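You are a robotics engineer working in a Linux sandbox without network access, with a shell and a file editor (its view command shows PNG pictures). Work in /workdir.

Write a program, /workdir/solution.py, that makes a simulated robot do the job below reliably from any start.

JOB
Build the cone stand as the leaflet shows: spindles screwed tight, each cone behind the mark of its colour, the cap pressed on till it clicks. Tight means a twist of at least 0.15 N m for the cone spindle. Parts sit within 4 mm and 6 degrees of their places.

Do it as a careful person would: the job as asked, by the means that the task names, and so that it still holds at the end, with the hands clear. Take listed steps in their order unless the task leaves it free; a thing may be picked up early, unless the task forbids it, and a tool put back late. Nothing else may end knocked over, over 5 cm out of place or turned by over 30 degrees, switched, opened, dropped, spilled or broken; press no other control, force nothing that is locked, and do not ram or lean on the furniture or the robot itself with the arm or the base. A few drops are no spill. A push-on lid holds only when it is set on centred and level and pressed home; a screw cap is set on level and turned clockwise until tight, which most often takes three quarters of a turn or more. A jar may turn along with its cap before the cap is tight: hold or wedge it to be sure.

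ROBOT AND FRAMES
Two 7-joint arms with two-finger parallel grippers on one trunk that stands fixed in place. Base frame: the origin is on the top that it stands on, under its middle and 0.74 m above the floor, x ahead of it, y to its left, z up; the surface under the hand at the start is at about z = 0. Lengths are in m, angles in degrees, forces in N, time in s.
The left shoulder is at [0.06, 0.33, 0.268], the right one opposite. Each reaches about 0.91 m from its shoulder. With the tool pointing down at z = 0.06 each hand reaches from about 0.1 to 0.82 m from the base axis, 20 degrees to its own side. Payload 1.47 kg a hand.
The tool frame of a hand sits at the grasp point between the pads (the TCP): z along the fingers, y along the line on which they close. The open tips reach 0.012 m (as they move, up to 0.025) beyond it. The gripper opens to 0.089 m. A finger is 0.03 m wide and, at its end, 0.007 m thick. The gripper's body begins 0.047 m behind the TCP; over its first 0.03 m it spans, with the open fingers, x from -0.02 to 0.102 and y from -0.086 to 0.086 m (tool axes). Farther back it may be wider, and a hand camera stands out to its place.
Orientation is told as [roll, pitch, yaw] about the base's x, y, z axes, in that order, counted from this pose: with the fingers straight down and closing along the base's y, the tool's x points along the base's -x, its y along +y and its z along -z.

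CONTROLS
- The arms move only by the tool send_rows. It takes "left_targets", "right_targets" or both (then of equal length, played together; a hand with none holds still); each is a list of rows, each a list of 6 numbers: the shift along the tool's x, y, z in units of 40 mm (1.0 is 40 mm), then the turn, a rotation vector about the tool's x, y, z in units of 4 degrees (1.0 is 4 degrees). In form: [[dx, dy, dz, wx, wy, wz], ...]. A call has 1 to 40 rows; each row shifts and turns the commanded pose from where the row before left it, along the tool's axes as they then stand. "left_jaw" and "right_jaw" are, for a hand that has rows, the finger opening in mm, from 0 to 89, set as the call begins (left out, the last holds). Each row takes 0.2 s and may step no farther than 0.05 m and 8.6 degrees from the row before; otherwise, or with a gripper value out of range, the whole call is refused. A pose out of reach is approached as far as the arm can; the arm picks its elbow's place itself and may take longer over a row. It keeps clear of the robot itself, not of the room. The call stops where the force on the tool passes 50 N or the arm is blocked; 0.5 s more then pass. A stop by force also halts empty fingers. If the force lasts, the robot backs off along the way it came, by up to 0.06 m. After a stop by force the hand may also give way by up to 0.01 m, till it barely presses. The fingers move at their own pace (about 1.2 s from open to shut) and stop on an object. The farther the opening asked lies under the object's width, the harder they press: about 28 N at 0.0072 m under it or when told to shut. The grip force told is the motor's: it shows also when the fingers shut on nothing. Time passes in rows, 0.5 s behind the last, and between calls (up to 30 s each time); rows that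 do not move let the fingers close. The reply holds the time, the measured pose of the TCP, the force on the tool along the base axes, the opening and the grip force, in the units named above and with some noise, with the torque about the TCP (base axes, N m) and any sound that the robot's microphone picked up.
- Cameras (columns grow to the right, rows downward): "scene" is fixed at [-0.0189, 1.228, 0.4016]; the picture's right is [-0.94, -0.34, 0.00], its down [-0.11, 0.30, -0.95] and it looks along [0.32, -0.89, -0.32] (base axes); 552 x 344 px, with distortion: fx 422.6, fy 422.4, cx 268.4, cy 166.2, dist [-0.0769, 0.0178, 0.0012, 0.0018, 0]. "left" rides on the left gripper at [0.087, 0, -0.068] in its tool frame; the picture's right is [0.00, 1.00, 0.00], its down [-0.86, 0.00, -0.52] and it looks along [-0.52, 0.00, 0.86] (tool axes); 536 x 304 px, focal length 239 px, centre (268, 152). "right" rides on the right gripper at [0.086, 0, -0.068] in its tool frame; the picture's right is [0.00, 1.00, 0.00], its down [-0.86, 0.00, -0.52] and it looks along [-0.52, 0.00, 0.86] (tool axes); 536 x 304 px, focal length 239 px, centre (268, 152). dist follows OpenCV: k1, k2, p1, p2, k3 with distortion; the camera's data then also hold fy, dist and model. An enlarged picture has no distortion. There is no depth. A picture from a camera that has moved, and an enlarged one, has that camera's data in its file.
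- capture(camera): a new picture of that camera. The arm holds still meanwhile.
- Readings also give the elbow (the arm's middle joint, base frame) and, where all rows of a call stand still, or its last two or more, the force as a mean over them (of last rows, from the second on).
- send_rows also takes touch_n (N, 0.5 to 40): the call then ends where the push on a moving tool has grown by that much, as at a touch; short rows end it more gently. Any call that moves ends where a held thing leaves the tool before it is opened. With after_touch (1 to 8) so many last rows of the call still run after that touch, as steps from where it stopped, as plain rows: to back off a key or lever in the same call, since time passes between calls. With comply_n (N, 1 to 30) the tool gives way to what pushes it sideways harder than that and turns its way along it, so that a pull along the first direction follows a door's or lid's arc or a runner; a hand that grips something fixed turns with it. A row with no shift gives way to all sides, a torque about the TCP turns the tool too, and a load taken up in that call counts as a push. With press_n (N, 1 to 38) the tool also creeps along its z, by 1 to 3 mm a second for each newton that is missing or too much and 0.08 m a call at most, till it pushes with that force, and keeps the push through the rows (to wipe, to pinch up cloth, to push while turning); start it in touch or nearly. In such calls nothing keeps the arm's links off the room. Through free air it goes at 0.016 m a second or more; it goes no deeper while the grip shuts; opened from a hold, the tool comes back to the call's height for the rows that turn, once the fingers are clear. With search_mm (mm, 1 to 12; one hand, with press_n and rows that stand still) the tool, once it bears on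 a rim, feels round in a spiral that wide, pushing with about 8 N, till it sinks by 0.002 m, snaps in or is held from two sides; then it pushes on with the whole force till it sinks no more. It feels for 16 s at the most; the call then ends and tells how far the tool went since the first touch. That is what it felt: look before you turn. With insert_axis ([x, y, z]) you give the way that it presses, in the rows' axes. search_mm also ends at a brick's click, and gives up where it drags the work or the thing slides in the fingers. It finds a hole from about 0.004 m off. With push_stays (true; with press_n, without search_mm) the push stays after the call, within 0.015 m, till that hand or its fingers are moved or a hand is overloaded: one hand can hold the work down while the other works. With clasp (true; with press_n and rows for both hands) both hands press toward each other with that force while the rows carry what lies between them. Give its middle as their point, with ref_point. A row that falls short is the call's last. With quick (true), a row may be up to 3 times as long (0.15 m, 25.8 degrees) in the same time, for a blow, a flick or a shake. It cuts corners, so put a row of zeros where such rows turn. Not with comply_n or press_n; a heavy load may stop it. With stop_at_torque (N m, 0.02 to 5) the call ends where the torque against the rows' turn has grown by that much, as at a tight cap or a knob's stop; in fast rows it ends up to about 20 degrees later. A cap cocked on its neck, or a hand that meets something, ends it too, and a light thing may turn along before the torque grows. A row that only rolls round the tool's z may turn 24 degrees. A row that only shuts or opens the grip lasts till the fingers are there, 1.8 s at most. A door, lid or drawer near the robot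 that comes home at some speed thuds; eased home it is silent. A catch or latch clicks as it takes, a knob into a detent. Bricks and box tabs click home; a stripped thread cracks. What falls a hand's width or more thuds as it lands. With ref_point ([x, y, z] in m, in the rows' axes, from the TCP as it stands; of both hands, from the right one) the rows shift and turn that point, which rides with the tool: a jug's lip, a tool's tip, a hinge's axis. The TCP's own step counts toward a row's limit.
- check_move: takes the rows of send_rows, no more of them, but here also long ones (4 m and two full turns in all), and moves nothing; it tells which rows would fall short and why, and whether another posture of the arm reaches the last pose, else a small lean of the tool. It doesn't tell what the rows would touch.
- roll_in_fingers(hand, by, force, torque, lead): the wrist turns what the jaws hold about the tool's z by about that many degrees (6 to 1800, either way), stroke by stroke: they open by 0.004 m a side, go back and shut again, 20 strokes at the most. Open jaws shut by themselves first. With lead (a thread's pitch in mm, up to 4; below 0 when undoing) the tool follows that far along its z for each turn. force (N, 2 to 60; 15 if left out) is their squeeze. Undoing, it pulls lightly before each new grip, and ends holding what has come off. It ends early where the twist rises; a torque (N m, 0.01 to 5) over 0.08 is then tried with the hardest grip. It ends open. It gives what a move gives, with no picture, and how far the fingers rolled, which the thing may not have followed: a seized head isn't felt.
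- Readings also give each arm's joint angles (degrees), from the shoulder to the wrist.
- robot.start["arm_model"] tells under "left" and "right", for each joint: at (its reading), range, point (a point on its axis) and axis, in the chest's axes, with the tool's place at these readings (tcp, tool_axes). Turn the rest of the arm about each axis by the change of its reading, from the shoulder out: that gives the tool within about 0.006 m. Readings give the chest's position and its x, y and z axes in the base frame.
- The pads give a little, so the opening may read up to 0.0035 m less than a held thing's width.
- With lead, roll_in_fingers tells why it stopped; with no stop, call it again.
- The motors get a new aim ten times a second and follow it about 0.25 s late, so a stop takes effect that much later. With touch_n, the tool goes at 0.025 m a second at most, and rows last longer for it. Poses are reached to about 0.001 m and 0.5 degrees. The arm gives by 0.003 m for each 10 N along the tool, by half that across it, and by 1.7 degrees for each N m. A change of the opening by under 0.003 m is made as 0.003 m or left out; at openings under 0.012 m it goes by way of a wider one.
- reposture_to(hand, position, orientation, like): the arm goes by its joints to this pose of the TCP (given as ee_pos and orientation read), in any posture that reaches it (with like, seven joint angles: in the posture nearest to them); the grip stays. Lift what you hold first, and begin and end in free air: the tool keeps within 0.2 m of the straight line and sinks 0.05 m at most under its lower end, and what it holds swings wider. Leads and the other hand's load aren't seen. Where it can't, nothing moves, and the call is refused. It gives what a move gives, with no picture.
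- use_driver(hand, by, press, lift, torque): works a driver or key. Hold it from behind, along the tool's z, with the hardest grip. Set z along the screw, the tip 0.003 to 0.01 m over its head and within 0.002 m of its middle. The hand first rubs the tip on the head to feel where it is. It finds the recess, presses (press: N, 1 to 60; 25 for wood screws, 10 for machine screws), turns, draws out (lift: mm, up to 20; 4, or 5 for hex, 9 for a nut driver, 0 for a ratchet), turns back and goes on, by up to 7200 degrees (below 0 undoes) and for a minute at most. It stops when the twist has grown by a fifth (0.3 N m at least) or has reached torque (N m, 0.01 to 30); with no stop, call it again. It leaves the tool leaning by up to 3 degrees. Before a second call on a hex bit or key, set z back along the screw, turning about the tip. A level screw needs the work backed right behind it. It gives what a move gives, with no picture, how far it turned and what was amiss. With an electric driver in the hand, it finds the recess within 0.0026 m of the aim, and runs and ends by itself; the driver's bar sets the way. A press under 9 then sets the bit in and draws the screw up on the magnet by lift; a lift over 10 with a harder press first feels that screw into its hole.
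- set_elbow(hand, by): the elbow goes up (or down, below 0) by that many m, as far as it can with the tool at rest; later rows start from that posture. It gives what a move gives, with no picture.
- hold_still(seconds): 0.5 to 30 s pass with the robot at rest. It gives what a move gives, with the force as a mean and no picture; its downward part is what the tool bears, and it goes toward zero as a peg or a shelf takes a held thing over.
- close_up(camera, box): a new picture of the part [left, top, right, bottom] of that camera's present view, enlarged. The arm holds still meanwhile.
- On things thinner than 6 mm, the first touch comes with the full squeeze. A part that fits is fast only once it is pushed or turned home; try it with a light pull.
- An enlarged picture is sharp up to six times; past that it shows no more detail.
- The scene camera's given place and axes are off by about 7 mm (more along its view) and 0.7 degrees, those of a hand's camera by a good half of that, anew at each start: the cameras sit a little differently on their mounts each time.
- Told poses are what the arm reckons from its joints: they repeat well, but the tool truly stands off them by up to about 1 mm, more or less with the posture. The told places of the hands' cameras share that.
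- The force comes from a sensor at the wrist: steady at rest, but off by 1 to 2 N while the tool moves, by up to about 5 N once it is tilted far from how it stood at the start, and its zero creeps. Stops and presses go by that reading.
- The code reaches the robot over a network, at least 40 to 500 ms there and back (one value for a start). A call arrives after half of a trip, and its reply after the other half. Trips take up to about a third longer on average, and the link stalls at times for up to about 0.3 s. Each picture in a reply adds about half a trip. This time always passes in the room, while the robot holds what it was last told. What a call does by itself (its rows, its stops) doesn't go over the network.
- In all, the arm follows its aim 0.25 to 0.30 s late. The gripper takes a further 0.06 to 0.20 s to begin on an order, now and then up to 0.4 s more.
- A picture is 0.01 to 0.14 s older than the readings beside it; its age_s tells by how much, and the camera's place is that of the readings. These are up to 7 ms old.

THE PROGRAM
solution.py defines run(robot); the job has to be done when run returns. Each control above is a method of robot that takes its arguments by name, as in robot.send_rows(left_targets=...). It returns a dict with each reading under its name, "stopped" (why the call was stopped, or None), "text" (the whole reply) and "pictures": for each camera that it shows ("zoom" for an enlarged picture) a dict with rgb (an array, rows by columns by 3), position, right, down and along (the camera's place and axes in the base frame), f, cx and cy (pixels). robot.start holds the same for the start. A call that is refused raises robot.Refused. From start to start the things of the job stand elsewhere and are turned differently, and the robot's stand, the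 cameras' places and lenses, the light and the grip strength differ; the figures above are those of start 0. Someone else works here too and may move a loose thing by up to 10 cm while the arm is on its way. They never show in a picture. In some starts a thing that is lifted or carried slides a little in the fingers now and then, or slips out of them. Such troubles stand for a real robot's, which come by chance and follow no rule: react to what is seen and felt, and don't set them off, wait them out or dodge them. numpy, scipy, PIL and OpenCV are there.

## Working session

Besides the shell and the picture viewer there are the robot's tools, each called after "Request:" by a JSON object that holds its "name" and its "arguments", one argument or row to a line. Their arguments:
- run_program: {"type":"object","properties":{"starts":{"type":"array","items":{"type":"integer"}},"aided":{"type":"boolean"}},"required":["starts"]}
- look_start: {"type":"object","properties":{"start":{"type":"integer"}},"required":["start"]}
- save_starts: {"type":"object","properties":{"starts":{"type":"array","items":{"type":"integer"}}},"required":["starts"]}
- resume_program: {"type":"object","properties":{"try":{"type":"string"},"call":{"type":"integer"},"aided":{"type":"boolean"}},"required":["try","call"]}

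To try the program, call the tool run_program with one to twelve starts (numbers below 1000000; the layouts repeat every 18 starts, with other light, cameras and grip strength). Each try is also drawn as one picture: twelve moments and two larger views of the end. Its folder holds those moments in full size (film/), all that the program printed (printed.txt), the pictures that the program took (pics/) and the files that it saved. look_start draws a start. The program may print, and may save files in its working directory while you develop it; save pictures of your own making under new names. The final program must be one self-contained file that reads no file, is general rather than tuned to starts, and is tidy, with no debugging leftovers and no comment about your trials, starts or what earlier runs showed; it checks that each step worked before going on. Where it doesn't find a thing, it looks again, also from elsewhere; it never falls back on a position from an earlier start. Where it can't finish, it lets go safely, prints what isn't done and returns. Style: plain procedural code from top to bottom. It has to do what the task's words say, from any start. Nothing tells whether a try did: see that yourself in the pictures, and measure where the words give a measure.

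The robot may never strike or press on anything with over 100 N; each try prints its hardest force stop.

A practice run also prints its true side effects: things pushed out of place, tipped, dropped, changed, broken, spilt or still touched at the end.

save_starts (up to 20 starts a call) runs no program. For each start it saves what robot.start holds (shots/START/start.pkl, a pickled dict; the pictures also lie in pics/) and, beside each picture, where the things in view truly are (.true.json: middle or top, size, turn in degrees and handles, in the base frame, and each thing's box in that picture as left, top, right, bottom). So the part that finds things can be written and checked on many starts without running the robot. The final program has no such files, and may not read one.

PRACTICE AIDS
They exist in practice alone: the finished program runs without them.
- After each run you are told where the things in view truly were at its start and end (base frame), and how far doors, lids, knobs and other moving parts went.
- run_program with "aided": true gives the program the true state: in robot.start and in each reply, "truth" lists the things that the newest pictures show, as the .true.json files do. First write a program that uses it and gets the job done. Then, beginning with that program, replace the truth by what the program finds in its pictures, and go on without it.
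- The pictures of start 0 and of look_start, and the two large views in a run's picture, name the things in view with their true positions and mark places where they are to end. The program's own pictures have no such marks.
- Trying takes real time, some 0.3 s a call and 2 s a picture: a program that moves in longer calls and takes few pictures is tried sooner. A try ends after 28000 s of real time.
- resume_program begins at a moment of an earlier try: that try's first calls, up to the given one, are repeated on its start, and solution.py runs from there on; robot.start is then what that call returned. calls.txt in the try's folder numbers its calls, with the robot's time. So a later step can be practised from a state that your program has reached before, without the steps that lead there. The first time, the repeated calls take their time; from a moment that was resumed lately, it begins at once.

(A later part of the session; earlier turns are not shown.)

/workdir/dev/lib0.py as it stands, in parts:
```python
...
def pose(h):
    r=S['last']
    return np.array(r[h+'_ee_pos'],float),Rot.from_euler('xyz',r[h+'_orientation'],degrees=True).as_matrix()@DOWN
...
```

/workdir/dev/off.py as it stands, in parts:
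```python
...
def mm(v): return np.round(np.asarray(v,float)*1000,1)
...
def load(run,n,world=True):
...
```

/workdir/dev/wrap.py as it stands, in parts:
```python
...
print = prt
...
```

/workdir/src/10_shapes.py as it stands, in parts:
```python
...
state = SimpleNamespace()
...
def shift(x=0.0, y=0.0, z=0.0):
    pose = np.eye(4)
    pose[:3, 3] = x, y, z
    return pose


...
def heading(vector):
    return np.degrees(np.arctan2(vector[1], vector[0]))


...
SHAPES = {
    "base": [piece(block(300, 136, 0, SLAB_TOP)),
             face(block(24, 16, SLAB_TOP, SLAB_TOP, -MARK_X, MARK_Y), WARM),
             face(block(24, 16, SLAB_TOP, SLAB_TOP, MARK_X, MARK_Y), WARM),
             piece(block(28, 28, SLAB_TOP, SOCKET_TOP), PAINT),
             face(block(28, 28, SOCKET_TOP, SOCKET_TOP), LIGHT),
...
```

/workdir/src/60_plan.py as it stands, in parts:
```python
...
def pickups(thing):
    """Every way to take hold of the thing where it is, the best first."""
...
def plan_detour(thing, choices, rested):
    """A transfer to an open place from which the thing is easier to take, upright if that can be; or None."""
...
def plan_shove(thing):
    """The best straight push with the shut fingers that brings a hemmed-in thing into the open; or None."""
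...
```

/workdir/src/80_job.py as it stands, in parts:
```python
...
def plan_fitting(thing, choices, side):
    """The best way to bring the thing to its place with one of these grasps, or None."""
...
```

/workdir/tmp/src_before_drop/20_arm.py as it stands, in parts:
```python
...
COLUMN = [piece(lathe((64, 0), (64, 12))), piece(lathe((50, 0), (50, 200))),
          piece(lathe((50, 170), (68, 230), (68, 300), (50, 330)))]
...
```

```bash
cd /workdir && cat tmp/dry.py && cat dev/truthworld.py && cat dev/wrap.py && cat dev/drop.py && cat dev/post.py 2>/dev/null; ls runs | tail -30; ls shots
```

```text
# kinematic dry run without vision:  dry.py "[layouts]" [seed]
__name__='x'
exec(open('/workdir/tmp/t3.py').read().split('def pick(t,p)')[0])
class Fake:
    class Refused(Exception): pass
    def put(s,h,pose,q):
        r=dict(state.reading);r[h+'_ee_pos']=pose[:3,3].tolist();r[h+'_orientation']=Rotation.from_matrix((pose@DOWN)[:3,:3]).as_euler('xyz',degrees=True).tolist();r[h+'_joint angles']=list(q);r['stopped']=None;r['text']='heard: snap';return r
    def send_rows(s,**k):
        h='left' if 'left_targets' in k else 'right';pose=state.aims[h];q=joints(h)
        for row in k[h+'_targets']:
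            pose=pose@shift(*np.array(row[:3])*.04)@turn(*np.array(row[3:])*4)
        q2=posture(h,pose,q)
        if q2 is None: print('      unreachable',mm(pose[:3,3]));pose=tcp(h);q2=q
        r=s.put(h,pose,q2)
        if h+'_jaw' in k: r[h+'_finger_gap']=k[h+'_jaw']/1000 or getattr(s,'width',0)
        return r
    def reposture_to(s,hand,position,orientation,like):
        pose=shift(*position);pose[:3,:3]=Rotation.from_euler('xyz',orientation,degrees=True).as_matrix()
        way=np.linspace(joints(hand),like,40);c=path_clearance(hand,way,forward(hand,way)[1])
        if c<.028: print('      narrow',mm(c),mm(position))
        return s.put(hand,pose@DOWN,like)
    def check_move(s,**k): return dict(text='every row is in reach')
    def hold_still(s,**k): return state.reading
take=lambda *a,**k:None
notice_changes=lambda v:False
look_at=lambda *a:None
measure_load=lambda h:True
measure_carrier=lambda *a:None
def settle_in(thing,side):
    thing.pose,thing.carrier,thing.side,thing.lost=place_of(thing.kind,side),carrier_of(thing.kind),side,False;return True
def pull_tight(*a): return .25
_roll=roll
def roll(*a,**k): _roll(*a,**k);return True
_sweep=sweep
def sweep(*a):
    r=_sweep(*a)
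    if abs(r)<80: print('      sweep',r)
    return r
def inspect():
    for pose in itertools.islice(overlooks(state.main, middle(state.base)), 3): travel(state.main,pose)
_pick=pick
def pick(t,p):
    state.robot.width=GRIPS[t.kind].width
    if p.cost>3.5 or lean(t.pose)>30: print('   pick',t.kind,'tilt',p.tilt,'cost',round(p.cost,1),p.angles.round())
    _pick(t,p)
_set_down=set_down
def set_down(h,p): print('   detour',state.loads[h].thing.kind,round(lean(p.goal)),mm(p.goal[:2,3]),round(p.cost,1));_set_down(h,p)
def find_again(t): t.lost=False
_shove=shove
def shove(t,p): print('   shove',t.kind,'cost',round(p.cost,1),mm(p.start[:3,3]),mm(p.end[:3,3]),'lean',round(lean(p.start@DOWN)),p.angles.round());_shove(t,p)
_print=print
def print(*a,**k):
    if 'tight at' not in str(a[0]): _print(*a,**k)
def setup(s):
    st=pickle.load(open(f'/workdir/shots/{s}/start.pkl','rb'));f=Fake();f.start=st;begin(f);world(s)
    for h in HANDS: rise(h)
    idle=other(state.main);travel(idle, home(idle, bearing(idle, tcp(idle)[:3, 3]), 0.2));park(idle)
    state.bulges = [SimpleNamespace(pose=shift(*arm_balls(idle, joints(idle))[0, :2]), pieces=BULGE)]
def shuffle(rng):
    for t in state.things:
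        if t.kind in GRIPS and not t.kind.endswith('pole') and rng.random()<.3:
            for _ in range(50):
                a=rng.uniform(0,6.3);old=t.pose;t.pose=shift(*rng.uniform(.04,.1)*np.array([np.cos(a),np.sin(a)]))@old
                pts=apply(t.pose,corners(t))
                if clearance(np.c_[pts,np.zeros(len(pts))],surroundings(t)[1])>.02: break
                t.pose=old
for s in eval(sys.argv[1]):
    t0=time.time();setup(s);print('layout',s,'idle at',mm(tcp(other(state.main))[:3,3]))
    if len(sys.argv)>2: shuffle(np.random.default_rng(int(sys.argv[2])+s*100))
    survey=lambda:None
    begin0,begin=begin,lambda r:None
    run(None);begin=begin0
    print('   end',mm(tcp(state.main)[:3,3]),'time',round(time.time()-t0),flush=True)
import json, glob, pickle
def truth_list(layout):
    T={}
    for f in glob.glob(f'/workdir/shots/{layout}/pics/*.true.json'):
        for t in json.load(open(f))['things']: T[(t['name'],tuple(t['centre']))]=t
    L=list(T.values())
    if not any(t['name']=='pole cap' for t in L): L.append(dict(name='pole cap',centre={1:[.109,.260,.009],2:[.12,.24,.009],5:[.069,.237,.009]}[layout],yaw=0,tilt=0))
    return L
KIND={'cone dish':('dish',.007),'thread cone':('cone',.084),'lower pole':('lower pole',.075),'upper pole':('upper pole',.082),'thread guide bar':('bar',.008),'cone spindle':('spindle',.0475),'cone stand base':('base',.026),'pole cap':('cap',.009)}
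def truth_pose(t):
    return shift(*t['centre'])@turn(z=t['yaw'])@turn(y=t['tilt'])@shift(z=-KIND[t['name']][1])
def truth_things(layout):
    L=truth_list(layout);out=[]
    base=[truth_pose(t) for t in L if t['name']=='cone stand base'][0]
    for t in L:
        if t['name'] in KIND:
            k=KIND[t['name']][0]
            if k=='cone':
                xs=sorted(apply(inv(base),u['centre'])[0] for u in L if u['name']==t['name'])
                k='red cone' if apply(inv(base),t['centre'])[0]<sum(xs)/2 else 'yellow cone'
            out.append(new_thing(k,truth_pose(t)))
        if t['name']=='leaflet' and 'leaflet' in SHAPES:
            out.append(new_thing('leaflet',shift(*t['centre'][:2])@turn(z=t['yaw'])))
    out.append(new_thing('rack',base@shift(.17,.16)))
    return out


# ======================= development wrapper (not part of the final program) =======================
import os, pickle, time, traceback, json, glob, copy, sys
np.set_printoptions(precision=4, suppress=True, linewidth=220)
DEV = SimpleNamespace(calls=0, views=[], truth=None, log=None, t0=time.time(), shots=0)
def say(*a):
    DEV.log.write(' '.join(str(x) for x in a) + '\n'); DEV.log.flush()
def mm(v): return np.round(np.asarray(v, float) * 1000, 1)
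def prt(*a):
    say('PRINT', *a); sys.stdout.write(' '.join(str(x) for x in a) + '\n')
print = prt
_act = act
def act(control, **k):
    DEV.calls += 1
    hand = k.get('hand') or k.get('camera') or ('left' if 'left_targets' in k else 'right' if 'right_targets' in k else getattr(state, 'main', 'left'))
    short = {a: (len(b) if a.endswith('targets') else np.round(b, 3).tolist() if a != 'like' else np.round(b).astype(int).tolist()) for a, b in k.items() if a not in ('hand', 'camera', 'box', 'position', 'orientation')}
    try: r = _act(control, **k)
    except Failed as e:
        say(f'#{DEV.calls} {control} {short} REFUSED {e}'); raise
    if r.get('truth') is not None: DEV.truth = r['truth']
    extra = ' | '.join(l for l in r['text'].split('\n') if l.strip() and not l.startswith(('time_s', 'left_', 'right_', 'chest', 'left joints', 'right joints', 'truth')))
    if 'left_ee_pos' in r:
        say(f"#{DEV.calls} t{r['time_s']:.0f} {control[:6]} {hand[0]} {str(short).replace(hand + '_', '').replace(chr(39), '')} p{mm(r[hand + '_ee_pos'])} F{r[hand + '_contact_force']} M{r[hand + '_moment']} g{r[hand + '_finger_gap'] * 1e3:.1f}", ('q' + str(joints(hand).round().astype(int)).replace('  ', ' ')), 'STOP ' + r['stopped'] if r['stopped'] else '', extra[:400])
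    elif control == 'check_move' and 'every row' not in extra: say(f'#{DEV.calls} check', extra[:400])
    return r
_new_view = new_view
def new_view(hand, picture):
    v = _new_view(hand, picture); v.n = len(DEV.views)
    DEV.views.append(v.n)
    pickle.dump(dict(hand=hand, tool=v.tool, f=v.f, rgb=np.asarray(picture['rgb']), centre=v.centre, robot=v.robot, mount=state.mounts[hand], call=DEV.calls,
                     truth=DEV.truth, things=[(t.kind, t.pose, t.lost, bool(t.carrier)) for t in state.things], gap=gap(hand), load=state.loads[hand] and (state.loads[hand].thing.kind, state.loads[hand].grasp)), open(f'v{v.n:03d}.pkl', 'wb'))
    return v
def overlay(thing, view, sighting, text):
    im = np.ascontiguousarray(view.rgb.astype(np.uint8)[:, :, ::-1])
    o = outline(thing, view)
    for p in project(view, apply(thing.pose, o.points)): cv2.circle(im, (int(p[0] * 8), int(p[1] * 8)), 8, (255, 0, 255), -1, cv2.LINE_AA, 3)
    close = np.abs(sighting.misses) < max(1, 0.0007 / sighting.pixel)
    for p in project(view, apply(thing.pose, sighting.points[close])): cv2.circle(im, (int(p[0] * 8), int(p[1] * 8)), 8, (0, 255, 0), -1, cv2.LINE_AA, 3)
    cv2.putText(im, text, (3, 14), 0, .45, (0, 0, 0), 3); cv2.putText(im, text, (3, 14), 0, .45, (255, 255, 255), 1)
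    cv2.imwrite(f'o{DEV.shots:03d}.jpg', im); DEV.shots += 1
_match = match
def match(thing, view, frame, spread, span=None):
    before = thing.pose
    s = _match(thing, view, frame, spread, span)
    if view.f > 250 or state.loads[view.hand]:
        d = inv(frame) @ thing.pose @ inv(before) @ frame
        say(f'   match o{DEV.shots} v{view.n} {thing.kind} sup {s.support:.2f} n {s.shown} share {s.share:.2f} d {mm(d[:3, 3])} {rotation_vector(d).round(1)} at {mm(thing.pose[:3, 3])}')
        overlay(thing, view, s, f'o{DEV.shots} v{view.n} {thing.kind} {s.support:.2f}')
    return s
def checkpoint(tag):
    keep = {k: v for k, v in vars(state).items() if k not in ('robot', 'reading')}
    pickle.dump((keep, DEV.calls), open(f'c{DEV.calls:03d}.pkl', 'wb'))
    say(f'CHECKPOINT {DEV.calls} {tag} real {time.time() - DEV.t0:.0f}')
def wrap(name, before=None, after=None):
    inner = globals()[name]
    def outer(*a, **k):
        if before: before(*a, **k)
        r = inner(*a, **k)
        if after: after(r, *a, **k)
        return r
    globals()[name] = outer
wrap('pick', lambda t, p: say('PLAN pick', t.kind, p.hand, 'tilt', p.tilt, 'cost', round(p.cost, 1), 'at', mm(t.pose[:3, 3]), 'lean', round(lean(t.pose)), p.angles.round()))
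wrap('set_down', lambda h, p: say('DETOUR to', mm(p.goal[:3, 3]), 'lean', round(lean(p.goal)), 'cost', round(p.cost, 1), p.angles.round()))
wrap('shove', lambda t, p: say('PLAN shove', t.kind, 'cost', round(p.cost, 1), mm(p.start[:3, 3]), mm(p.end[:3, 3]), 'lean', round(lean(p.start @ DOWN)), p.angles.round()))
wrap('do_step', None, lambda r, k, s: checkpoint('done ' + k))
wrap('survey', None, lambda r: checkpoint('surveyed'))
wrap('tighten', lambda s: checkpoint('before tighten'))
wrap('press_home', lambda s: checkpoint('before press'))
wrap('let_go', lambda h: say('   seated', state.loads[h].thing.kind, mm(state.loads[h].thing.pose[:3, 3]), 'lean', round(lean(state.loads[h].thing.pose), 1)))
wrap('find_again', None, lambda r, t: say('NOTE found', t.kind, mm(t.pose[:3, 3]), 'lean', round(lean(t.pose))))
wrap('pull_tight', None, lambda r, h, rest: say('NOTE twist', round(r, 3), 'rest', rest))
wrap('sweep', None, lambda r, *a: say('   stroke', r))
_match_resting = match_resting
def match_resting(thing, view, span=0.012):
    s = _match_resting(thing, view, span)
    if span == 0.004 and view.f < 250: say('NOTE inspect', view.n, thing.kind, 'sup', round(s.support, 2), 'share', round(s.share, 2), mm(thing.pose[:3, 3]))
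    return s
_hops = hops
def hops(hand, goal, entry):
    for sunk in _hops(hand, goal, entry):
        say('   rim' , mm((state.loads[hand].thing.pose - goal)[:2, 3]), 'sunk', mm(sunk), force(hand))
        yield sunk
def layout_of(start):
    return int(np.argmin([norm(np.r_[d['left_ee_pos'], d['right_ee_pos']] - np.r_[start['left_ee_pos'], start['right_ee_pos']]) for d in (pickle.load(open(f'/workdir/shots/{s}/start.pkl', 'rb')) for s in range(18))]))
def restore(robot):
    keep, DEV.calls = pickle.load(open(RESUME, 'rb'))
    vars(state).update(keep); state.robot = robot; state.reading = robot.start
    for t in state.things:
        t.pieces = SHAPES[t.kind]
    state.tried = getattr(state, 'tried', []); state.bulges = getattr(state, 'bulges', [])
    for arm in state.arms.values(): arm.column.pieces = COLUMN
    if 'left_ee_pos' not in robot.start: act('hold_still', seconds=0.5)
_run = run
def run(robot):
    DEV.log = open('log.txt', 'w')
    try:
        if RESUME:
            restore(robot); resumed()
        else: _run(robot)
    except Exception:
        say(traceback.format_exc()); sys.stdout.write(traceback.format_exc())
    finally:
        say('END real', round(time.time() - DEV.t0), 'calls', DEV.calls, 'views', len(DEV.views))
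# ---- dev only: lets a carried thing go on purpose, to practise the recovery
DROP = SimpleNamespace(left=None, rng=None, count=0, happened=None, rate={}, most=99)
def drop_seed():
    DROP.rng = np.random.default_rng(int(np.asarray(state.robot.start['pictures']['scene']['rgb']).sum()) if 'scene' in state.robot.start.get('pictures', {}) else 1)
def do_drop(hand, toward):
    load = state.loads[hand]; DROP.left = None; DROP.count += 1; DROP.happened = load.thing
    say('NOTE drop', load.thing.kind, 'at', mm(middle(load.thing)))
    a = state.aims[hand]; d = toward[:3, 3] - a[:3, 3]; d = d / max(norm(d), 1e-6) * min(norm(d), 0.05)
    state.loads[hand] = None
    _send(hand, [shift(*d * k / 2) @ a for k in (1, 2)], jaw=gap(hand) + 0.012)
    _send(hand, [state.aims[hand]] * 3)
    _send(hand, [state.aims[hand]], jaw=0)
    if gap(hand) > 0.006: _send(hand, [state.aims[hand]], jaw=load.opening); _send(hand, [raised(state.aims[hand], .04)]); _send(hand, [state.aims[hand]], jaw=0)
    state.loads[hand] = load
    check_load(hand)
_send = send
def send(hand, goals, jaw=None, **options):
    if state.loads[hand] and DROP.left is not None:
        way = np.cumsum([apart(a, b) for a, b in zip([state.aims[hand]] + goals, goals)])
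        if way[-1] > DROP.left:
            k = int(np.searchsorted(way, DROP.left))
            if k: _send(hand, goals[:k], jaw, **options)
            do_drop(hand, goals[-1] if 'touch_n' not in options else state.aims[hand])
        DROP.left -= way[-1]
    return _send(hand, goals, jaw, **options)
_reposture = reposture
def reposture(hand, pose, angles):
    if state.loads[hand] and DROP.left is not None:
        d = apart(tcp(hand), pose)
        if d > DROP.left:
            q = joints(hand) + (angles - joints(hand)) * DROP.left / d
            _reposture(hand, forward(hand, q)[1][0], q)
            do_drop(hand, pose)
        DROP.left -= d
    return _reposture(hand, pose, angles)
_pick0 = pick
def pick(thing, pickup):
    if DROP.rng is None: drop_seed()
    reach = 0.1 + norm((middle(thing) - middle(state.base))[:2]) + {'dish': .25, 'spindle': .25, 'red cone': .3, 'yellow cone': .3, 'lower pole': .1, 'upper pole': .2, 'bar': .35, 'cap': .35}[thing.kind]
    DROP.left = DROP.rng.uniform(0.03, reach) if DROP.count < DROP.most and DROP.rng.random() < DROP.rate.get(thing.kind, 0) else None
    _pick0(thing, pickup)
019_start46
019_start67
020_start37
020_start41
020_start48
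020_start52
021_start54
021_start56
021_start57
021_start58
021_start60
021_start61
021_start62
021_start63
021_start65
021_start68
021_start69
021_start71
022_start72
022_start73
022_start74
022_start75
022_start76
022_start77
022_start78
022_start80
022_start82
022_start83
022_start86
022_start89
0
1
10
11
12
13
14
15
16
17
2
3
4
5
6
7
8
9
```

```bash
cd /workdir && cat tmp/sum.sh; cat tmp/lg.sh; cat tmp/d6.py; cat dev/e_drop.py; cat dev/off.py; ps aux | grep python | head
```

```text
#!/bin/bash
# short story of a run
for d in "$@"; do echo "== $d"; grep -E "PLAN|DETOUR|PRINT|REFUSED|^#[0-9]+ check|END|heard|NOTE (found|twist|drop)|rim|Error|File|surveyed" $d/log.txt | sed -E 's/ +/ /g; s/\[ /[/g; s/ \]/]/g; s/; the commanded pose.*//; s/ F\[.*(heard|STOP)/ \1/' | awk '/^ rim/{n++;last=$0;next} {if(n>1)print "   hops",n,last; n=0; print}' | grep -vE "PLAN pick (dish|yellow cone|red cone|lower pole|upper pole|bar|cap) [a-z]+ tilt -?[12]?0 cost [01]\." | cut -c1-${W:-150}; done
#!/bin/bash
# condensed log: lg.sh rundir [from-regex] 
grep -E "match|PLAN|DETOUR|rim|  in |seated|stud|stroke|CHECK|PRINT|STOP|REFUSED|check|END|heard|sound|click|thud|crack|NOTE" $1/log.txt | sed -E 's/ +/ /g; s/\[ /[/g; s/ \]/]/g; s/; the commanded pose.*//; s/\(the readings are from after the stop\)//' | cut -c1-${W:-190}
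# planner dry run on the drop records
exec(open('/workdir/tmp/d2.py').read())
def show(plan,tag):
    p=plan.pickup;return f"{tag} c{plan.cost:.1f} t{p.tilt} w{p.width*1000:.0f} sl{lean(thing.pose@p.grasp@DOWN):.0f}->{lean(plan.goal@p.grasp@DOWN):.0f} lean{lean(plan.goal):.0f}"
for r in sorted(records(),key=lambda r:r['kind']):
    if not eval(sys.argv[1]): continue
    try: pose=pickle.load(open(f"/workdir/tmp/fit_{r['S']}_{r['k']}.pkl",'rb'))
    except: continue
    W,F,N=setup(r);kind=r['kind'];t0=time.time()
    keep,_=pickle.load(open([c for c in sorted(glob.glob(f"/workdir/runs/022_start{r['S']}/c*.pkl"),key=lambda c:int(c.split('/c')[-1][:-4])) if int(c.split('/c')[-1][:-4])>=W[0].d['call']][0],'rb'))
    state.red_side=keep['red_side'];state.things=keep['things'];state.base=keep['base'];state.tried=[]
    for t in state.things: t.pieces=SHAPES[t.kind]
    for t in state.things:
        if t.lost and t.carrier: t.lost=False
    thing=state.things[r['index']];assert thing.kind==kind
    thing.pose=same_way_round(thing,pose);thing.lost=False
    if norm(middle(thing)-r['truth']['centre'])>.006: print(r['S'],r['k'],kind,'no fit');continue
    side=next((s for k,s in open_steps() if k==kind),0);out=[f"{r['S']} {r['k']} {kind} {lean(thing.pose):.0f}/{r['truth']['tilt']} z{middle(thing)[2]*1000:.0f}"]
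    for it in range(5):
        ch=pickups(thing);plans=[];p=plan_fitting(thing,ch,side)
        if p: plans.append((p.cost,p,'fit'))
        if all(c>5 for c,*_ in plans):
            p=plan_detour(thing,ch,thing.pose)
            if p: plans.append((p.cost+.5+3*it,p,'tip' if p.tips else 'det'))
        if all(c>9 for c,*_ in plans):
            p=plan_shove(thing)
            if p: plans.append((p.cost/2+8+3*it,p,'shove'))
        if not plans: out.append(f'NONE ({len(ch)} pickups)');break
        c,p,tag=min(plans,key=lambda e:e[0])
        if tag=='shove': out.append(f'shove c{p.cost:.1f}');thing.pose=shift(*(p.end-p.start)[:3,3])@thing.pose;continue
        out.append(show(p,tag))
        if tag=='fit': break
        thing.pose=p.goal
        if p.tips:
            a=max((a for a in RESTS[kind] if lean(a)<lean(p.goal)),key=lambda a:(a[2,:3]@p.goal[2,:3]))
            thing.pose=shift(*middle(thing)[:2])@turn(z=heading((p.goal@inv(a))[:,0]))@on_table(kind,a)
    print(' | '.join(out),f'{time.time()-t0:.0f}s',flush=True)
def true_of(thing, near):
    name = {'dish': 'cone dish', 'spindle': 'cone spindle', 'red cone': 'thread cone', 'yellow cone': 'thread cone', 'bar': 'thread guide bar', 'cap': 'pole cap'}.get(thing.kind, thing.kind)
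    mine = [t for t in (DEV.truth or []) if t['name'] == name]
    others = [middle(t) for t in standing_things() if t is not thing and t.kind.split()[-1] == thing.kind.split()[-1] and not t.kind.endswith('pole')]
    mine = [t for t in mine if all(norm(np.array(t['centre']) - o) > 0.015 for o in others)]
    return min(mine, key=lambda t: norm((np.array(t['centre']) - near)[:2]), default=None)
def collect(thing):
    hand = state.main; point = np.r_[middle(thing)[:2], 0.02]; rec = dict(kind=thing.kind, held=thing.pose, index=next(i for i, t in enumerate(state.things) if t is thing), whole=[], zoom=[], fine=[], near=[], truth=None)
    retreat(hand); rise(hand); set_jaw(hand, 0.089)
    for swing in (0, -70, -135, 70, 135):
        pose = viewpoint(hand, point, 0.46, swing, 18)
        if not is_free(hand, pose): continue
        try: travel(hand, pose)
        except Failed as e: say('NOTE', e); continue
        rec['whole'].append(take(hand).n)
        t = true_of(thing, point); rec['truth'] = t or rec['truth']
        rec['zoom'].append(take(hand, point[None], 0.15).n)
        if rec['truth'] and len(rec['fine']) < 3: rec['fine'].append(take(hand, np.array([rec['truth']['centre']]), max(rec['truth']['size']) / 2 + 0.015).n)
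    if rec['truth'] and thing.kind in ('cap', 'bar') and rec['truth']['centre'][2] > -0.01:
        for swing in (0, -70, 70, -135, 135):
            pose = viewpoint(hand, np.array(rec['truth']['centre']), 0.24, swing, 35)
            if len(rec['near']) < 2 and is_free(hand, pose):
                try: travel(hand, pose); rec['near'].append(take(hand, np.array([rec['truth']['centre']]), 0.025).n)
                except Failed as e: say('NOTE', e)
    rec['greys'] = state.greys; rec['area'] = state.area; rec['bulges'] = state.bulges
    pickle.dump(rec, open(f'd{DROP.count:02d}.pkl', 'wb')); checkpoint('collected')
    say('NOTE drop result', DROP.count, thing.kind, rec['truth'] and {k: rec['truth'][k] for k in ('centre', 'yaw', 'tilt', 'foot_top_z')})
    return rec
def tighten(spindle): spindle.done = True
def build():
    drop_seed(); kinds = ['dish', 'spindle', 'yellow cone', 'red cone', 'lower pole', 'upper pole', 'bar', 'cap']
    first = int(DROP.rng.choice([0, 0, 1, 2, 2, 4, 4])); say("NOTE first", first)
    for kind, side in open_steps():
        budget = 0 if kinds.index(kind) < first else (1 if first == 0 and kind != 'dish' else 2 if kind in ('dish', 'spindle', 'bar', 'cap') or first == 4 else 1)
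        for attempt in range(4):
            DROP.rate = {kind: 1 if budget else 0}; DROP.happened = None
            if state.reading['time_s'] > 1250: return
            if not budget and kinds.index(kind) >= max(first, 4): break
            try:
                do_step(kind, side); break
            except Failed as e:
                say('PRINT', e)
                thing = DROP.happened
                if thing is None: continue
                budget -= 1
                try:
                    rec = collect(thing)
                    if not part_at(kind, side) and norm((middle(thing) - place_of(kind, side)[:3, 3])[:2]) < .02 and settle_in(thing, side): thing.done = True; break
                    t = find(kind, middle(thing), [])
                    if not rec['truth'] or norm(middle(t) - rec['truth']['centre']) > 0.008: raise Failed('found wrongly')
                    thing.pose, thing.lost = t.pose, False; say('NOTE found', kind)
                except Failed as e:
                    say('PRINT', e); state.things = [t for t in state.things if t is not thing]
                    if kind in ('lower pole', 'upper pole'): ghost = new_thing(kind, place_of(kind, 0)); ghost.lost = True; ghost.carrier = carrier_of(kind); state.things.append(ghost)
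                    break
        if kind in ('lower pole', 'upper pole') and not part_at(kind, 0):
            ghost = new_thing(kind, place_of(kind, 0)); ghost.lost = True; ghost.carrier = carrier_of(kind); state.things.insert(1, ghost)
import sys,time,pickle,json,glob,os,numpy as np
exec(''.join(open(f).read() for f in sorted(glob.glob('/workdir/src/*.py'))+['/workdir/dev/truthworld.py']))
np.set_printoptions(precision=3,suppress=True,linewidth=200)
def mm(v): return np.round(np.asarray(v,float)*1000,1)
_st=pickle.load(open('/workdir/shots/0/start.pkl','rb'))
state.reading=_st;state.arms={h:straight_arm(_st['arm_model'][h],_st['chest position']) for h in HANDS};state.loads=dict.fromkeys(HANDS);state.mounts={};state.things=[];state.greys={};state.bulges=[];state.tried=[]
def rundir(run):
    return f'/workdir/runs/{run[0]:03d}_start{run[1]}' if isinstance(run,tuple) else glob.glob(f"/workdir/runs/{run:03d}_*")[0]
def load(run,n,world=True):
    d=pickle.load(open(f'{rundir(run)}/v{n:03d}.pkl','rb'))
    rgb=d['rgb'].astype(np.float32)
    v=SimpleNamespace(hand=d['hand'],tool=d['tool'],f=d['f'],rgb=rgb,size=np.array(rgb.shape[1::-1]),centre=d['centre'],smooth=cv2.GaussianBlur(rgb,(0,0),.8),robot=d['robot'],d=d,n=n)
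    if world:
        state.mounts[v.hand]=d['mount'];state.things=[]
        for k,p,lost,placed in d['things']:
            t=new_thing(k,p);t.lost=lost;state.things.append(t)
    return v
def load7(n):
    c=pickle.load(open('/workdir/runs/007_start1/log.pkl','rb'))[n];h=c['cam'];state.reading=c['reading'];state.things=[]
    m=shift(.0866,0,-.0683)@turn(y=-31.15)@turn(z=90)
    state.mounts[h]=m@shift(-.0022,-.00125,-.0067)@turn(-.18,0,-.1)
    return new_view(h,c)
def draw(v,things,s=2,only=True):
    im=cv2.resize(v.rgb.astype(np.uint8)[:,:,::-1],None,fx=s,fy=s,interpolation=cv2.INTER_CUBIC)
    for t in things:
        o=outline(t,v)
        for p in (project(v,apply(t.pose,o.points))+.5)*s-.5: cv2.circle(im,(int(p[0]*8),int(p[1]*8)),8,(255,0,255),-1,cv2.LINE_AA,3)
    return im
def sheet(ims,n=2,out='/workdir/tmp/a.png'):
    ims=list(ims)
    while len(ims)%n: ims.append(0*ims[0])
    cv2.imwrite(out,np.vstack([np.hstack(ims[k:k+n]) for k in range(0,len(ims),n)]))
def ovl(v,t,sg,text):
    im=np.ascontiguousarray(v.rgb.astype(np.uint8)[:,:,::-1]);o=outline(t,v)
    for p in project(v,apply(t.pose,o.points)): cv2.circle(im,(int(p[0]*8),int(p[1]*8)),8,(255,0,255),-1,cv2.LINE_AA,3)
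    for p in project(v,apply(t.pose,sg.points[np.abs(sg.misses)<max(1,.0007/sg.pixel)])): cv2.circle(im,(int(p[0]*8),int(p[1]*8)),8,(0,255,0),-1,cv2.LINE_AA,3)
    cv2.putText(im,text,(3,14),0,.45,(0,0,0),3);cv2.putText(im,text,(3,14),0,.45,(255,255,255),1);return im
def logged(run,kinds):
    import re
    for l in open(rundir(run)+'/log.txt'):
        m=re.match(r'\s+match o(\d+) v(\d+) (.*) sup (\S+) .* at \[(.*)\]',l)
        if m and m[3] in kinds: yield int(m[2]),m[3],float(m[4]),np.array(m[5].split(),float)/1000
agent     7009  0.0  0.0   7696  3256 ?        S    07:57   0:00 timeout 500 python3 tmp/d6.py (r['S'],r['k']) in ((82,6),(74,6),(86,9),(72,2),(75,8))
agent     7177  0.0  0.0   4320  2640 ?        S    07:58   0:00 grep python
```

```bash
cd /workdir && tmp/sum.sh runs/022_start80 runs/021_start62; python3 - <<'E'
import json,glob
T={}
for f in glob.glob('/workdir/shots/8/pics/*.true.json'):
    for t in json.load(open(f))['things']: T[(t['name'],tuple(t['centre']))]=t
for k,t in T.items(): print(k,t['yaw'],t['tilt'])
E
cat runs/022_start80/printed.txt | tail -20; ls runs/022_start80 | head -30
```

```text
== runs/022_start80
CHECKPOINT 47 surveyed real 167
PRINT there is no way to take the dish
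PRINT there is no way to take the dish
PRINT there is no way to take the dish
PRINT there is no way to take the dish
PLAN pick spindle right tilt -20 cost 0.7 at [205.1 -413.7 0.] lean 0 [-29. -33. -1. 156. -0. 78. 0.]
PLAN pick spindle right tilt -105 cost 1.0 at [292.9 -385.1 13.3] lean 94 [-13. -34. -2. 166. 3. 59. 15.]
DETOUR to [489.5 -365.4 13.3] lean 94 cost 5.6 [-9. 9. 3. 136. -20. 36. -80.]
NOTE drop spindle at [253.2 -363.5 87.6]
#121 t216 send_r r {targets: 2, jaw: 33.6} p[258.6 -366.3 156.9] heard: thud
PRINT the spindle slipped out of the fingers
NOTE drop result 1 spindle {'centre': [0.289, -0.367, 0.01], 'yaw': 68.0, 'tilt': 94, 'foot_top_z': [-0.008, 0.028]}
NOTE found spindle
PLAN pick spindle right tilt -105 cost 1.6 at [332.3 -383.2 13.3] lean 94 [-12. -24. 1. 159. 2. 56. 7.]
DETOUR to [141.6 87.7 13.3] lean 94 cost 5.9 [75. 8. 2. 137. -20. 34. -86.]
PLAN pick spindle right tilt -55 cost 2.8 at [141.2 87.3 13.3] lean 94 [4. 41. 55. 109. -0. 68. -122.]
NOTE drop yellow cone at [358.7 -130.7 255.4]
#220 t344 send_r r {targets: 2, jaw: 64.4} p[315. -108.9 314.6] heard: thud
PRINT the yellow cone slipped out of the fingers
NOTE drop result 2 yellow cone {'centre': [0.411, -0.228, 0.034], 'yaw': 68.0, 'tilt': 97, 'foot_top_z': [-0.037, 0.104]}
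NOTE found yellow cone
PLAN pick yellow cone right tilt 105 cost 2.3 at [330.4 -216.9 46.3] lean 99 [12. -10. 4. 148. -3. 36. 26.]
DETOUR to [371.3 -110.4 46.3] lean 99 cost 5.5 [28. 3. -7. 142. -10. 33. 76.]
PLAN pick yellow cone right tilt -65 cost 4.3 at [372.3 -111.6 46.3] lean 99 [-56. 31. 66. 122. 0. 64. -122.]
NOTE drop red cone at [278.1 -193.2 251.5]
#322 t487 send_r r {targets: 2, jaw: 61.1} p[239.2 -223.9 313.5] heard: thud
PRINT the red cone slipped out of the fingers
NOTE drop result 3 red cone {'centre': [0.271, -0.196, 0.102], 'yaw': -163.0, 'tilt': 0, 'foot_top_z': [0.018, 0.186]}
PRINT found wrongly
NOTE drop lower pole at [241.7 -156. 171.4]
PRINT the lower pole slipped out of the fingers
NOTE drop result 4 lower pole {'centre': [0.35, -0.066, 0.022], 'yaw': 105.0, 'tilt': 101, 'foot_top_z': [0.0, 0.044]}
PRINT found wrongly
PRINT the lower pole is not where it was
NOTE drop upper pole at [302.6 -147.7 349.3]
#444 t612 send_r r {targets: 2, jaw: 28.0} p[327.5 -191.4 400.6] heard: thud
PRINT the upper pole slipped out of the fingers
NOTE drop result 5 upper pole {'centre': [0.259, -0.177, 0.026], 'yaw': 12.0, 'tilt': 90, 'foot_top_z': [0.014, 0.038]}
PRINT found wrongly
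NOTE found base [225.2 -150. 0.] lean 0
NOTE drop bar at [313.2 -442.9 139.6]
#499 t677 send_r r {targets: 2, jaw: 36.1} p[316.6 -437.9 161.9] heard: thud
PRINT the bar slipped out of the fingers
NOTE drop result 6 bar {'centre': [0.314, -0.444, 0.008], 'yaw': 111.0, 'tilt': 0, 'foot_top_z': [0.0, 0.016]}
NOTE found bar
PLAN pick cap right tilt -45 cost 2.5 at [108.4 -257.7 0.] lean 0 [71. -6. 12. 153. -6. 78. -6.]
PRINT the cap is not where it was
NOTE found cap [37.3 -210.7 0.] lean 0
PLAN pick cap right tilt -30 cost 1.2 at [37.3 -210.7 0.] lean 0 [87. -22. -2. 161. 5. 71. 9.]
NOTE drop cap at [61.7 -165.5 103.2]
#577 t766 send_r r {targets: 2, jaw: 36.8} p[91.5 -139.1 163.9] heard: thud
PRINT the cap slipped out of the fingers
NOTE drop result 7 cap {'centre': [0.113, -0.233, 0.012], 'yaw': -37.0, 'tilt': 98, 'foot_top_z': [-0.003, 0.028]}
NOTE found cap
PRINT Not done: the dish on the second stud.
PRINT Not done: the red cone on the second stud.
PRINT Not done: the lower pole.
PRINT Not done: the upper pole.
PRINT Not done: the bar.
PRINT Not done: the cap.
END real 1770 calls 620 views 206
== runs/021_start62
CHECKPOINT 48 surveyed real 156
   hops 2  rim [0.1 -0.7] sunk 6.1 [0.5 0.5 -0.5]
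#94 check right hand would fall short: row 5, 6 (row 5: the arm would meet the other arm; short by 0.005 m and 0.0 degrees; no clear posture reaches t
PLAN pick spindle right tilt -20 cost 0.7 at [206. -416.1 0.] lean 0 [-29. -33. 0. 155. -1. 77. -3.]
NOTE twist 0.04 rest 0.01
NOTE twist 0.24 rest 0.01
PRINT The spindle is tight at 0.24 N m.
PLAN pick spindle right tilt -105 cost 0.8 at [296.2 -384.9 13.3] lean 94 [-12. -33. -2. 165. 3. 58. 15.]
DETOUR to [123.5 115.1 13.3] lean 94 cost 5.6 [82. 12. -2. 132. -18. 38. -75.]
PLAN pick spindle right tilt -55 cost 2.8 at [123.1 114.4 13.3] lean 94 [-2. 39. 61. 117. 3. 58. -114.]
NOTE twist 0.24 rest -0.01
PRINT The spindle is tight at 0.24 N m.
   hops 2  rim [-0.4 -0.7] sunk 6.6 [0.4 1.4 -0.8]
PRINT Trouble: the bar slipped out of the fingers.
NOTE found bar [181.7 -528.4 0.] lean 0
PLAN pick bar right tilt 0 cost 2.6 at [181.7 -528.4 0.] lean 0 [-58. -41. -0. 172. -0. 49. -98.]
PLAN pick cap right tilt -45 cost 3.6 at [109.2 -260. 0.] lean 0 [70. -6. 11. 153. -6. 78. -6.]
DETOUR to [390.1 -133.5 0.] lean 0 cost 4.7 [43. 34. -3. 101. -12. 89. -15.]
#542 check right hand would fall short: row 1, 2, 3, 4, 5 (row 1: the arm would meet the robot's body; short by 0.03 m and 0.0 degrees; another postur
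#585 t1086 send_r r {targets: 1} p[226.6 -149.5 323.4] heard: snap
END real 2174 calls 606 views 110
('cone dish', (0.155, 0.216, 0.007)) -88.0 0
('thread cone', (0.407, -0.18, 0.084)) -14.0 0
('cone dish', (0.399, 0.136, 0.007)) -99.0 0
('thread cone', (0.407, -0.04, 0.084)) -163.0 0
('lower pole', (0.385, -0.275, 0.087)) -90.0 0
('upper pole', (0.385, -0.365, 0.094)) -90.0 0
('thread guide bar', (0.186, -0.532, 0.008)) 34.0 0
('cone spindle', (0.254, -0.362, 0.01)) 149.0 94
('cone spindle', (0.205, -0.414, 0.048)) 22.0 0
('pole cap', (0.109, -0.258, 0.009)) 29.0 0
('leaflet', (0.603, -0.12, 0.133)) -95.0 0
('base foam', (0.29, -0.695, 0.012)) 0.0 0
('latex layer', (0.29, -0.783, 0.012)) 0.0 0
('cone stand base', (0.225, -0.15, 0.026)) -90.0 0
('pocket spring', (0.355, -0.874, 0.05)) 70.0 0
('pocket spring', (0.355, -0.958, 0.05)) 0.0 0
Not done: the dish on the second stud.
Not done: the red cone on the second stud.
Not done: the lower pole.
Not done: the upper pole.
Not done: the bar.
Not done: the cap.
c047.pkl
c077.pkl
c106.pkl
c148.pkl
c203.pkl
c246.pkl
c305.pkl
c348.pkl
c409.pkl
c471.pkl
c535.pkl
c608.pkl
calls.txt
d01.pkl
d02.pkl
d03.pkl
d04.pkl
d05.pkl
d06.pkl
d07.pkl
film
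film.png
log.txt
o000.jpg
o001.jpg
o002.jpg
o003.jpg
o004.jpg
o005.jpg
o006.jpg
```

```bash
cd /workdir && grep -nE "PLAN|#9[0-9] " runs/021_start62/log.txt | head -20 | cut -c1-330; cat > tmp/p1.py <<'E'
exec(open('/workdir/dev/off.py').read())
keep,_=pickle.load(open('/workdir/runs/022_start80/c077.pkl','rb'))
vars(state).update(keep)
for t in state.things: t.pieces=SHAPES[t.kind]
for arm in state.arms.values(): arm.column.pieces=COLUMN
for t in state.things: print(t.kind,mm(t.pose[:3,3]),t.lost,bool(t.carrier))
print([mm(b.pose[:3,3]) for b in state.bulges], state.arms['left'].shoulder)
E
python3 tmp/p1.py; grep -E "^#(1[0-9]|[1-9]) " runs/022_start80/log.txt | cut -c1-200
```

```text
43:PLAN pick dish right tilt 0 cost 0.1 at [398.2 137.4   0. ] lean 0 [ 55.  27.  -1. 100.   0.  53.  -9.]
77:PLAN pick dish right tilt -20 cost 1.8 at [155.1 214.6   0. ] lean 0 [ 73.  12.   1. 127.  28.  29. 112.]
83:#90 t162 send_r r {targets: 16, touch_n: 5} p[159.8 208.7  34.7] F[0.1, -0.1, -0.1] M[0.05, 0.01, 0.0] g40.3 q[ 72 26  6 123 32 19 109]  
85:#92 t164 send_r r {targets: 1, jaw: 0.0} p[159.8 208.4  34.6] F[0.3, -0.1, -0.1] M[0.05, 0.05, 0.02] g23.2 q[ 72 26  6 123 32 19 109]  
86:#93 t167 send_r r {targets: 9, touch_n: 15} p[159.4 207.8  74.2] F[0.0, -0.1, -0.7] M[0.05, 0.0, -0.01] g23.2 q[ 74 20  4 123 29 24 113]  
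87:#94 check right hand would fall short: row 5, 6 (row 5: the arm would meet the other arm; short by 0.005 m and 0.0 degrees; no clear posture reaches the last pose from here; it does with the tool turned by [5.0, 14.0, 4.0] degrees about the base axes)
88:#95 t171 send_r r {targets: 7, touch_n: 10} p[170.5 185.6 139.2] F[0.1, 0.1, -0.9] M[0.02, 0.03, 0.0] g23.2 q[ 73  9  2 126 25 33 116]  
89:#96 t172 send_r r {targets: 1} p[170.7 184.5 147.1] F[0.2, 0.2, -0.9] M[0.02, 0.04, 0.03] g23.2 q[ 73  8  2 126 24 34 117]  
90:#97 t176 repost r {like: [30, -32, 0, 158, 0, 74, 0]} p[ 232.7 -230.5  146.1] F[0.5, 0.6, 0.2] M[-0.07, 0.04, 0.01] g23.2 q[ 31 -32 -1 158  0 74  0]  
91:#98 t177 send_r r {targets: 1} p[ 232.8 -230.7  121.2] F[0.3, 0.4, 0.3] M[-0.05, 0.02, 0.0] g23.2 q[ 31 -29 -1 161  0 68  0]  
106:PLAN pick spindle right tilt -20 cost 0.7 at [ 206.  -416.1    0. ] lean 0 [-29. -33.   0. 155.  -1.  77.  -3.]
237:PLAN pick spindle right tilt -105 cost 0.8 at [ 296.2 -384.9   13.3] lean 94 [-12. -33.  -2. 165.   3.  58.  15.]
262:PLAN pick spindle right tilt -55 cost 2.8 at [123.1 114.4  13.3] lean 94 [  -2.   39.   61.  117.    3.   58. -114.]
367:PLAN pick yellow cone right tilt 0 cost 0.1 at [ 407.9 -180.7    0. ] lean 0 [ 22. -17.   1. 135.   0.  63.   6.]
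397:PLAN pick red cone right tilt 0 cost 0.1 at [406.9 -40.2   0. ] lean 0 [ 43.  -3.  -3. 120.  -0.  63.  -6.]
427:PLAN pick lower pole right tilt 0 cost 0.1 at [ 386.9 -274.7   12. ] lean 0 [ 11. -28.  -1. 142.  -1.  66.  10.]
460:PLAN pick upper pole right tilt 0 cost 0.1 at [ 384.4 -365.    12. ] lean 0 [ -7. -28.   1. 143.   0.  65.  -6.]
489:PLAN pick bar right tilt 0 cost 1.3 at [ 185.6 -532.9    0. ] lean 0 [-57. -39.  -1. 171.  -1.  48.  88.]
518:PLAN pick bar right tilt 0 cost 2.6 at [ 181.7 -528.4    0. ] lean 0 [-58. -41.  -0. 172.  -0.  49. -98.]
551:PLAN pick cap right tilt -45 cost 3.6 at [ 109.2 -260.     0. ] lean 0 [ 70.  -6.  11. 153.  -6.  78.  -6.]
base [ 224.6 -150.6    0. ] False False
leaflet [ 605.9 -121.5    0. ] False False
backdrop [ 604.7 -121.     0. ] False False
red cone [407.1 -39.8   0. ] False False
yellow cone [ 407.4 -180.1    0. ] False False
rack [ 385.4 -320.2    0. ] False False
dish [156.2 216.8   0. ] False False
dish [224.4 -65.6  18. ] False True
bar [ 185.2 -532.3    0. ] False False
lower pole [ 385.4 -274.2   12. ] False False
upper pole [ 384.8 -365.5   12. ] False False
spindle [ 292.9 -385.1   13.3] False False
spindle [ 205.1 -413.7    0. ] False False
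cap [ 108.4 -257.7    0. ] False False
[array([126.8, 302.6,   0. ])] [0.06  0.33  0.268]
#1 t1 send_r l {targets: 3} p[456.1 -76.7 400.5] F[-0.1, 0.2, 0.2] M[-0.04, -0.01, -0.01] g88.8 q[ 42  24  7  57  -3  99 -133]  head pan, tilt: [-17.7, 62.9]
#2 t3 send_r r {targets: 3} p[  68.5 -729.9  400.3] F[0.2, -0.3, -0.6] M[0.06, 0.03, 0.0] g88.8 q[-84 -14 -4 103 -1 91 92]  head pan, tilt: [-17.7, 62.9]
#3 t5 repost l {like: [46, -14, 2, 95, -2, 91, -66]} p[347.   28.9 458.7] F[0.0, 0.0, -0.1] M[0.0, -0.01, 0.0] g88.8 q[ 42 -14  5 95 -1 91 -67]  head pan, tilt: [-17.7, 62.9]
#4 t7 repost l {like: [46, -51, 0, 133, 0, 83, 0]} p[248.7 137.3 400. ] F[0.2, -0.3, 0.0] M[0.04, 0.03, 0.0] g88.8 q[ 46 -51  0 133  0 83  0]  head pan, tilt: [-17.7, 62.9]
#5 t8 send_r l {targets: 1} p[248.8 137.1 400.2] F[0.1, -0.2, -0.1] M[0.03, 0.02, 0.0] g88.8 q[ 46 -51  0 133  0 83  0]  head pan, tilt: [-17.7, 62.9]
#7 t10 repost r {like: [-89, -51, 0, 133, 0, 83, 0]} p[  66.3 -599.9  400.2] F[0.2, 0.1, -0.1] M[-0.02, 0.03, 0.0] g88.8 q[-86 -51 -1 133 -1 83  2]  head pan, tilt: [-17.7, 62.9]
#8 t11 send_r r {targets: 1} p[  66.3 -600.1  400.2] F[0.0, 0.0, -0.3] M[-0.02, 0.01, 0.01] g88.8 q[-86 -51 -1 133 -1 83  2]  head pan, tilt: [-17.7, 62.9]
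#10 t13 send_r l {targets: 2} p[199.7 186.8 399.5] F[0.4, -0.3, 0.0] M[0.04, 0.05, 0.0] g88.8 q[ 45 -65  0 137  0 92  0]  head pan, tilt: [-17.7, 62.9]
#11 t14 repost r {like: [-46, -44, -1, 129, -1, 80, 2]} p[ 262.8 -558.7  404.1] F[-0.1, 0.0, -0.3] M[-0.03, -0.01, 0.0] g88.8 q[-45 -44 -2 129 -2 80  2]  head pan, tilt: [-17.7, 62.9]
#12 t16 repost r {like: [-9, -37, 0, 125, 0, 77, 0]} p[ 398.8 -380.2  404.4] F[0.2, 0.1, -0.2] M[-0.01, 0.04, 0.0] g88.8 q[ -9 -37  0 125  0 77  0]  head pan, tilt: [-17.7, 62.9]
#13 t19 repost r {like: [31, -30, 0, 121, 0, 74, 0]} p[ 383.5 -132.8  399.7] F[-0.3, -0.2, 0.0] M[0.04, -0.03, 0.01] g88.8 q[ 32 -30  0 122  0 74  0]  head pan, tilt: [-17.7, 62.9]
#14 t20 send_r r {targets: 1} p[ 383.8 -132.1  399.4] F[0.0, -0.2, -0.2] M[0.03, 0.0, 0.02] g88.8 q[ 32 -30  0 122  0 74  0]  head pan, tilt: [-17.7, 62.9]
#16 t22 repost l {like: [7, -64, 0, 137, 0, 92, 0]} p[259.2 305.  399.7] F[0.0, 0.0, 0.0] M[0.01, -0.01, 0.0] g88.8 q[ 7 -64  0 137  0 92  0]  head pan, tilt: [-17.7, 62.9]
#17 t24 repost l {like: [-31, -64, 0, 137, 0, 92, 0]} p[231.1 434.4 400.3] F[0.0, -0.1, -0.1] M[0.01, -0.01, 0.0] g88.8 q[-31 -64  0 137  0 92  0]  head pan, tilt: [-17.7, 62.9]
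#18 t25 repost l {like: [-70, -64, 0, 137, 0, 92, 0]} p[128.3 517.7 399.8] F[-0.1, 0.1, 0.1] M[-0.01, -0.01, -0.01] g88.8 q[-70 -64  0 137  0 92  0]  head pan, tilt: [-17.7, 62.9]
#19 t26 send_r l {targets: 1} p[128.5 517.8 399.6] F[0.2, 0.0, 0.1] M[-0.01, 0.02, 0.0] g88.8 q[-70 -64  0 137  0 92  0]  head pan, tilt: [-17.7, 62.9]
```

```bash
cd /workdir && cat tmp/o1.txt; cat >> tmp/p1.py <<'E'
dish=[t for t in state.things if t.kind=='dish' and not t.carrier][0]
state.tried=[]
p0=dish.pose
for name,b in (('real',state.bulges),('none',[])):
  state.bulges=b
  for d in ((0,0),(-.002,-.002),(-.02,0),(-.04,-.02),(-.06,-.04),(.02,.02),(.04,.06),(0.05,.08),(-.06,-.08)):
    dish.pose=shift(*d)@p0
    ch=pickups(dish);pl=plan_fitting(dish,ch,1) or plan_fitting(dish,ch,-1);de=plan_detour(dish,ch,dish.pose);sh=plan_shove(dish) if not pl else None
    print(name,d,len(ch),[(p.tilt,round(p.cost,1),round(heading((dish.pose@p.grasp)[:,0]))) for p in ch[:4]],pl and round(pl.cost,1),de and round(de.cost,1),sh and round(sh.cost,1),flush=True)
E
timeout 550 python3 tmp/p1.py | tail -19
```

```text
74 6 cap 180/180 z9 | det c5.9 t150 w25 sl30->52 lean98 | tip c4.3 t-55 w25 sl43->30 lean25 | fit c0.1 t0 w25 sl0->0 lean0 43s
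75 8 cap 98/98 z13 | tip c8.0 t65 w25 sl33->40 lean25 | fit c0.1 t0 w25 sl0->0 lean0 18s
[array([126.8, 302.6,   0. ])] [0.06  0.33  0.268]
real (0, 0) 0 [] None None None
real (-0.002, -0.002) 1 [(np.int64(-20), np.float64(2.3), -80)] 3.7 2.8 None
real (-0.02, 0) 0 [] None None None
real (-0.04, -0.02) 5 [(np.int64(-20), np.float64(1.8), -40), (np.int64(-20), np.float64(1.9), -60), (np.int64(-20), np.float64(2.1), -120), (np.int64(-20), np.float64(2.9), -80)] 3.7 2.2 None
real (-0.06, -0.04) 14 [(10, np.float64(1.0), 140), (np.int64(-10), np.float64(1.2), -40), (np.int64(-10), np.float64(1.6), -140), (np.int64(-10), np.float64(1.6), -160)] 3.6 1.3 None
real (0.02, 0.02) 0 [] None None None
real (0.04, 0.06) 0 [] None None 9.6
real (0.05, 0.08) 0 [] None None 8.9
real (-0.06, -0.08) 44 [(0, np.float64(0.3), 120), (0, np.float64(0.4), 40), (0, np.float64(0.4), 160), (10, np.float64(0.5), 80)] 3.1 0.4 None
none (0, 0) 57 [(0, np.float64(0.0), 80), (0, np.float64(0.1), 60), (0, np.float64(0.2), 40), (0, np.float64(0.3), 20)] 2.9 0.1 None
none (-0.002, -0.002) 58 [(0, np.float64(0.0), 80), (0, np.float64(0.1), 60), (0, np.float64(0.2), 40), (0, np.float64(0.3), 20)] 2.9 0.1 None
none (-0.02, 0) 37 [(0, np.float64(0.0), 80), (10, np.float64(0.4), 80), (0, np.float64(0.4), 0), (0, np.float64(0.5), 180)] 3.1 0.1 None
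none (-0.04, -0.02) 47 [(0, np.float64(0.1), 60), (0, np.float64(0.3), 40), (0, np.float64(0.3), 20), (10, np.float64(0.4), 80)] 3.1 0.2 None
none (-0.06, -0.04) 50 [(0, np.float64(0.3), 60), (0, np.float64(0.4), 140), (10, np.float64(0.6), 80), (0, np.float64(0.6), 0)] 3.1 0.3 None
none (0.02, 0.02) 56 [(0, np.float64(0.0), 80), (0, np.float64(0.1), 60), (0, np.float64(0.1), 100), (0, np.float64(0.2), 40)] 2.7 0.1 None
none (0.04, 0.06) 50 [(0, np.float64(0.0), 80), (0, np.float64(0.1), 100), (0, np.float64(0.1), 60), (0, np.float64(0.2), 40)] 2.8 0.1 None
none (0.05, 0.08) 52 [(0, np.float64(0.0), 80), (0, np.float64(0.1), 60), (0, np.float64(0.1), 100), (0, np.float64(0.2), 40)] 2.8 0.1 None
none (-0.06, -0.08) 55 [(0, np.float64(0.1), 100), (0, np.float64(0.3), 120), (0, np.float64(0.3), 80), (0, np.float64(0.4), 40)] 2.8 0.2 None
```

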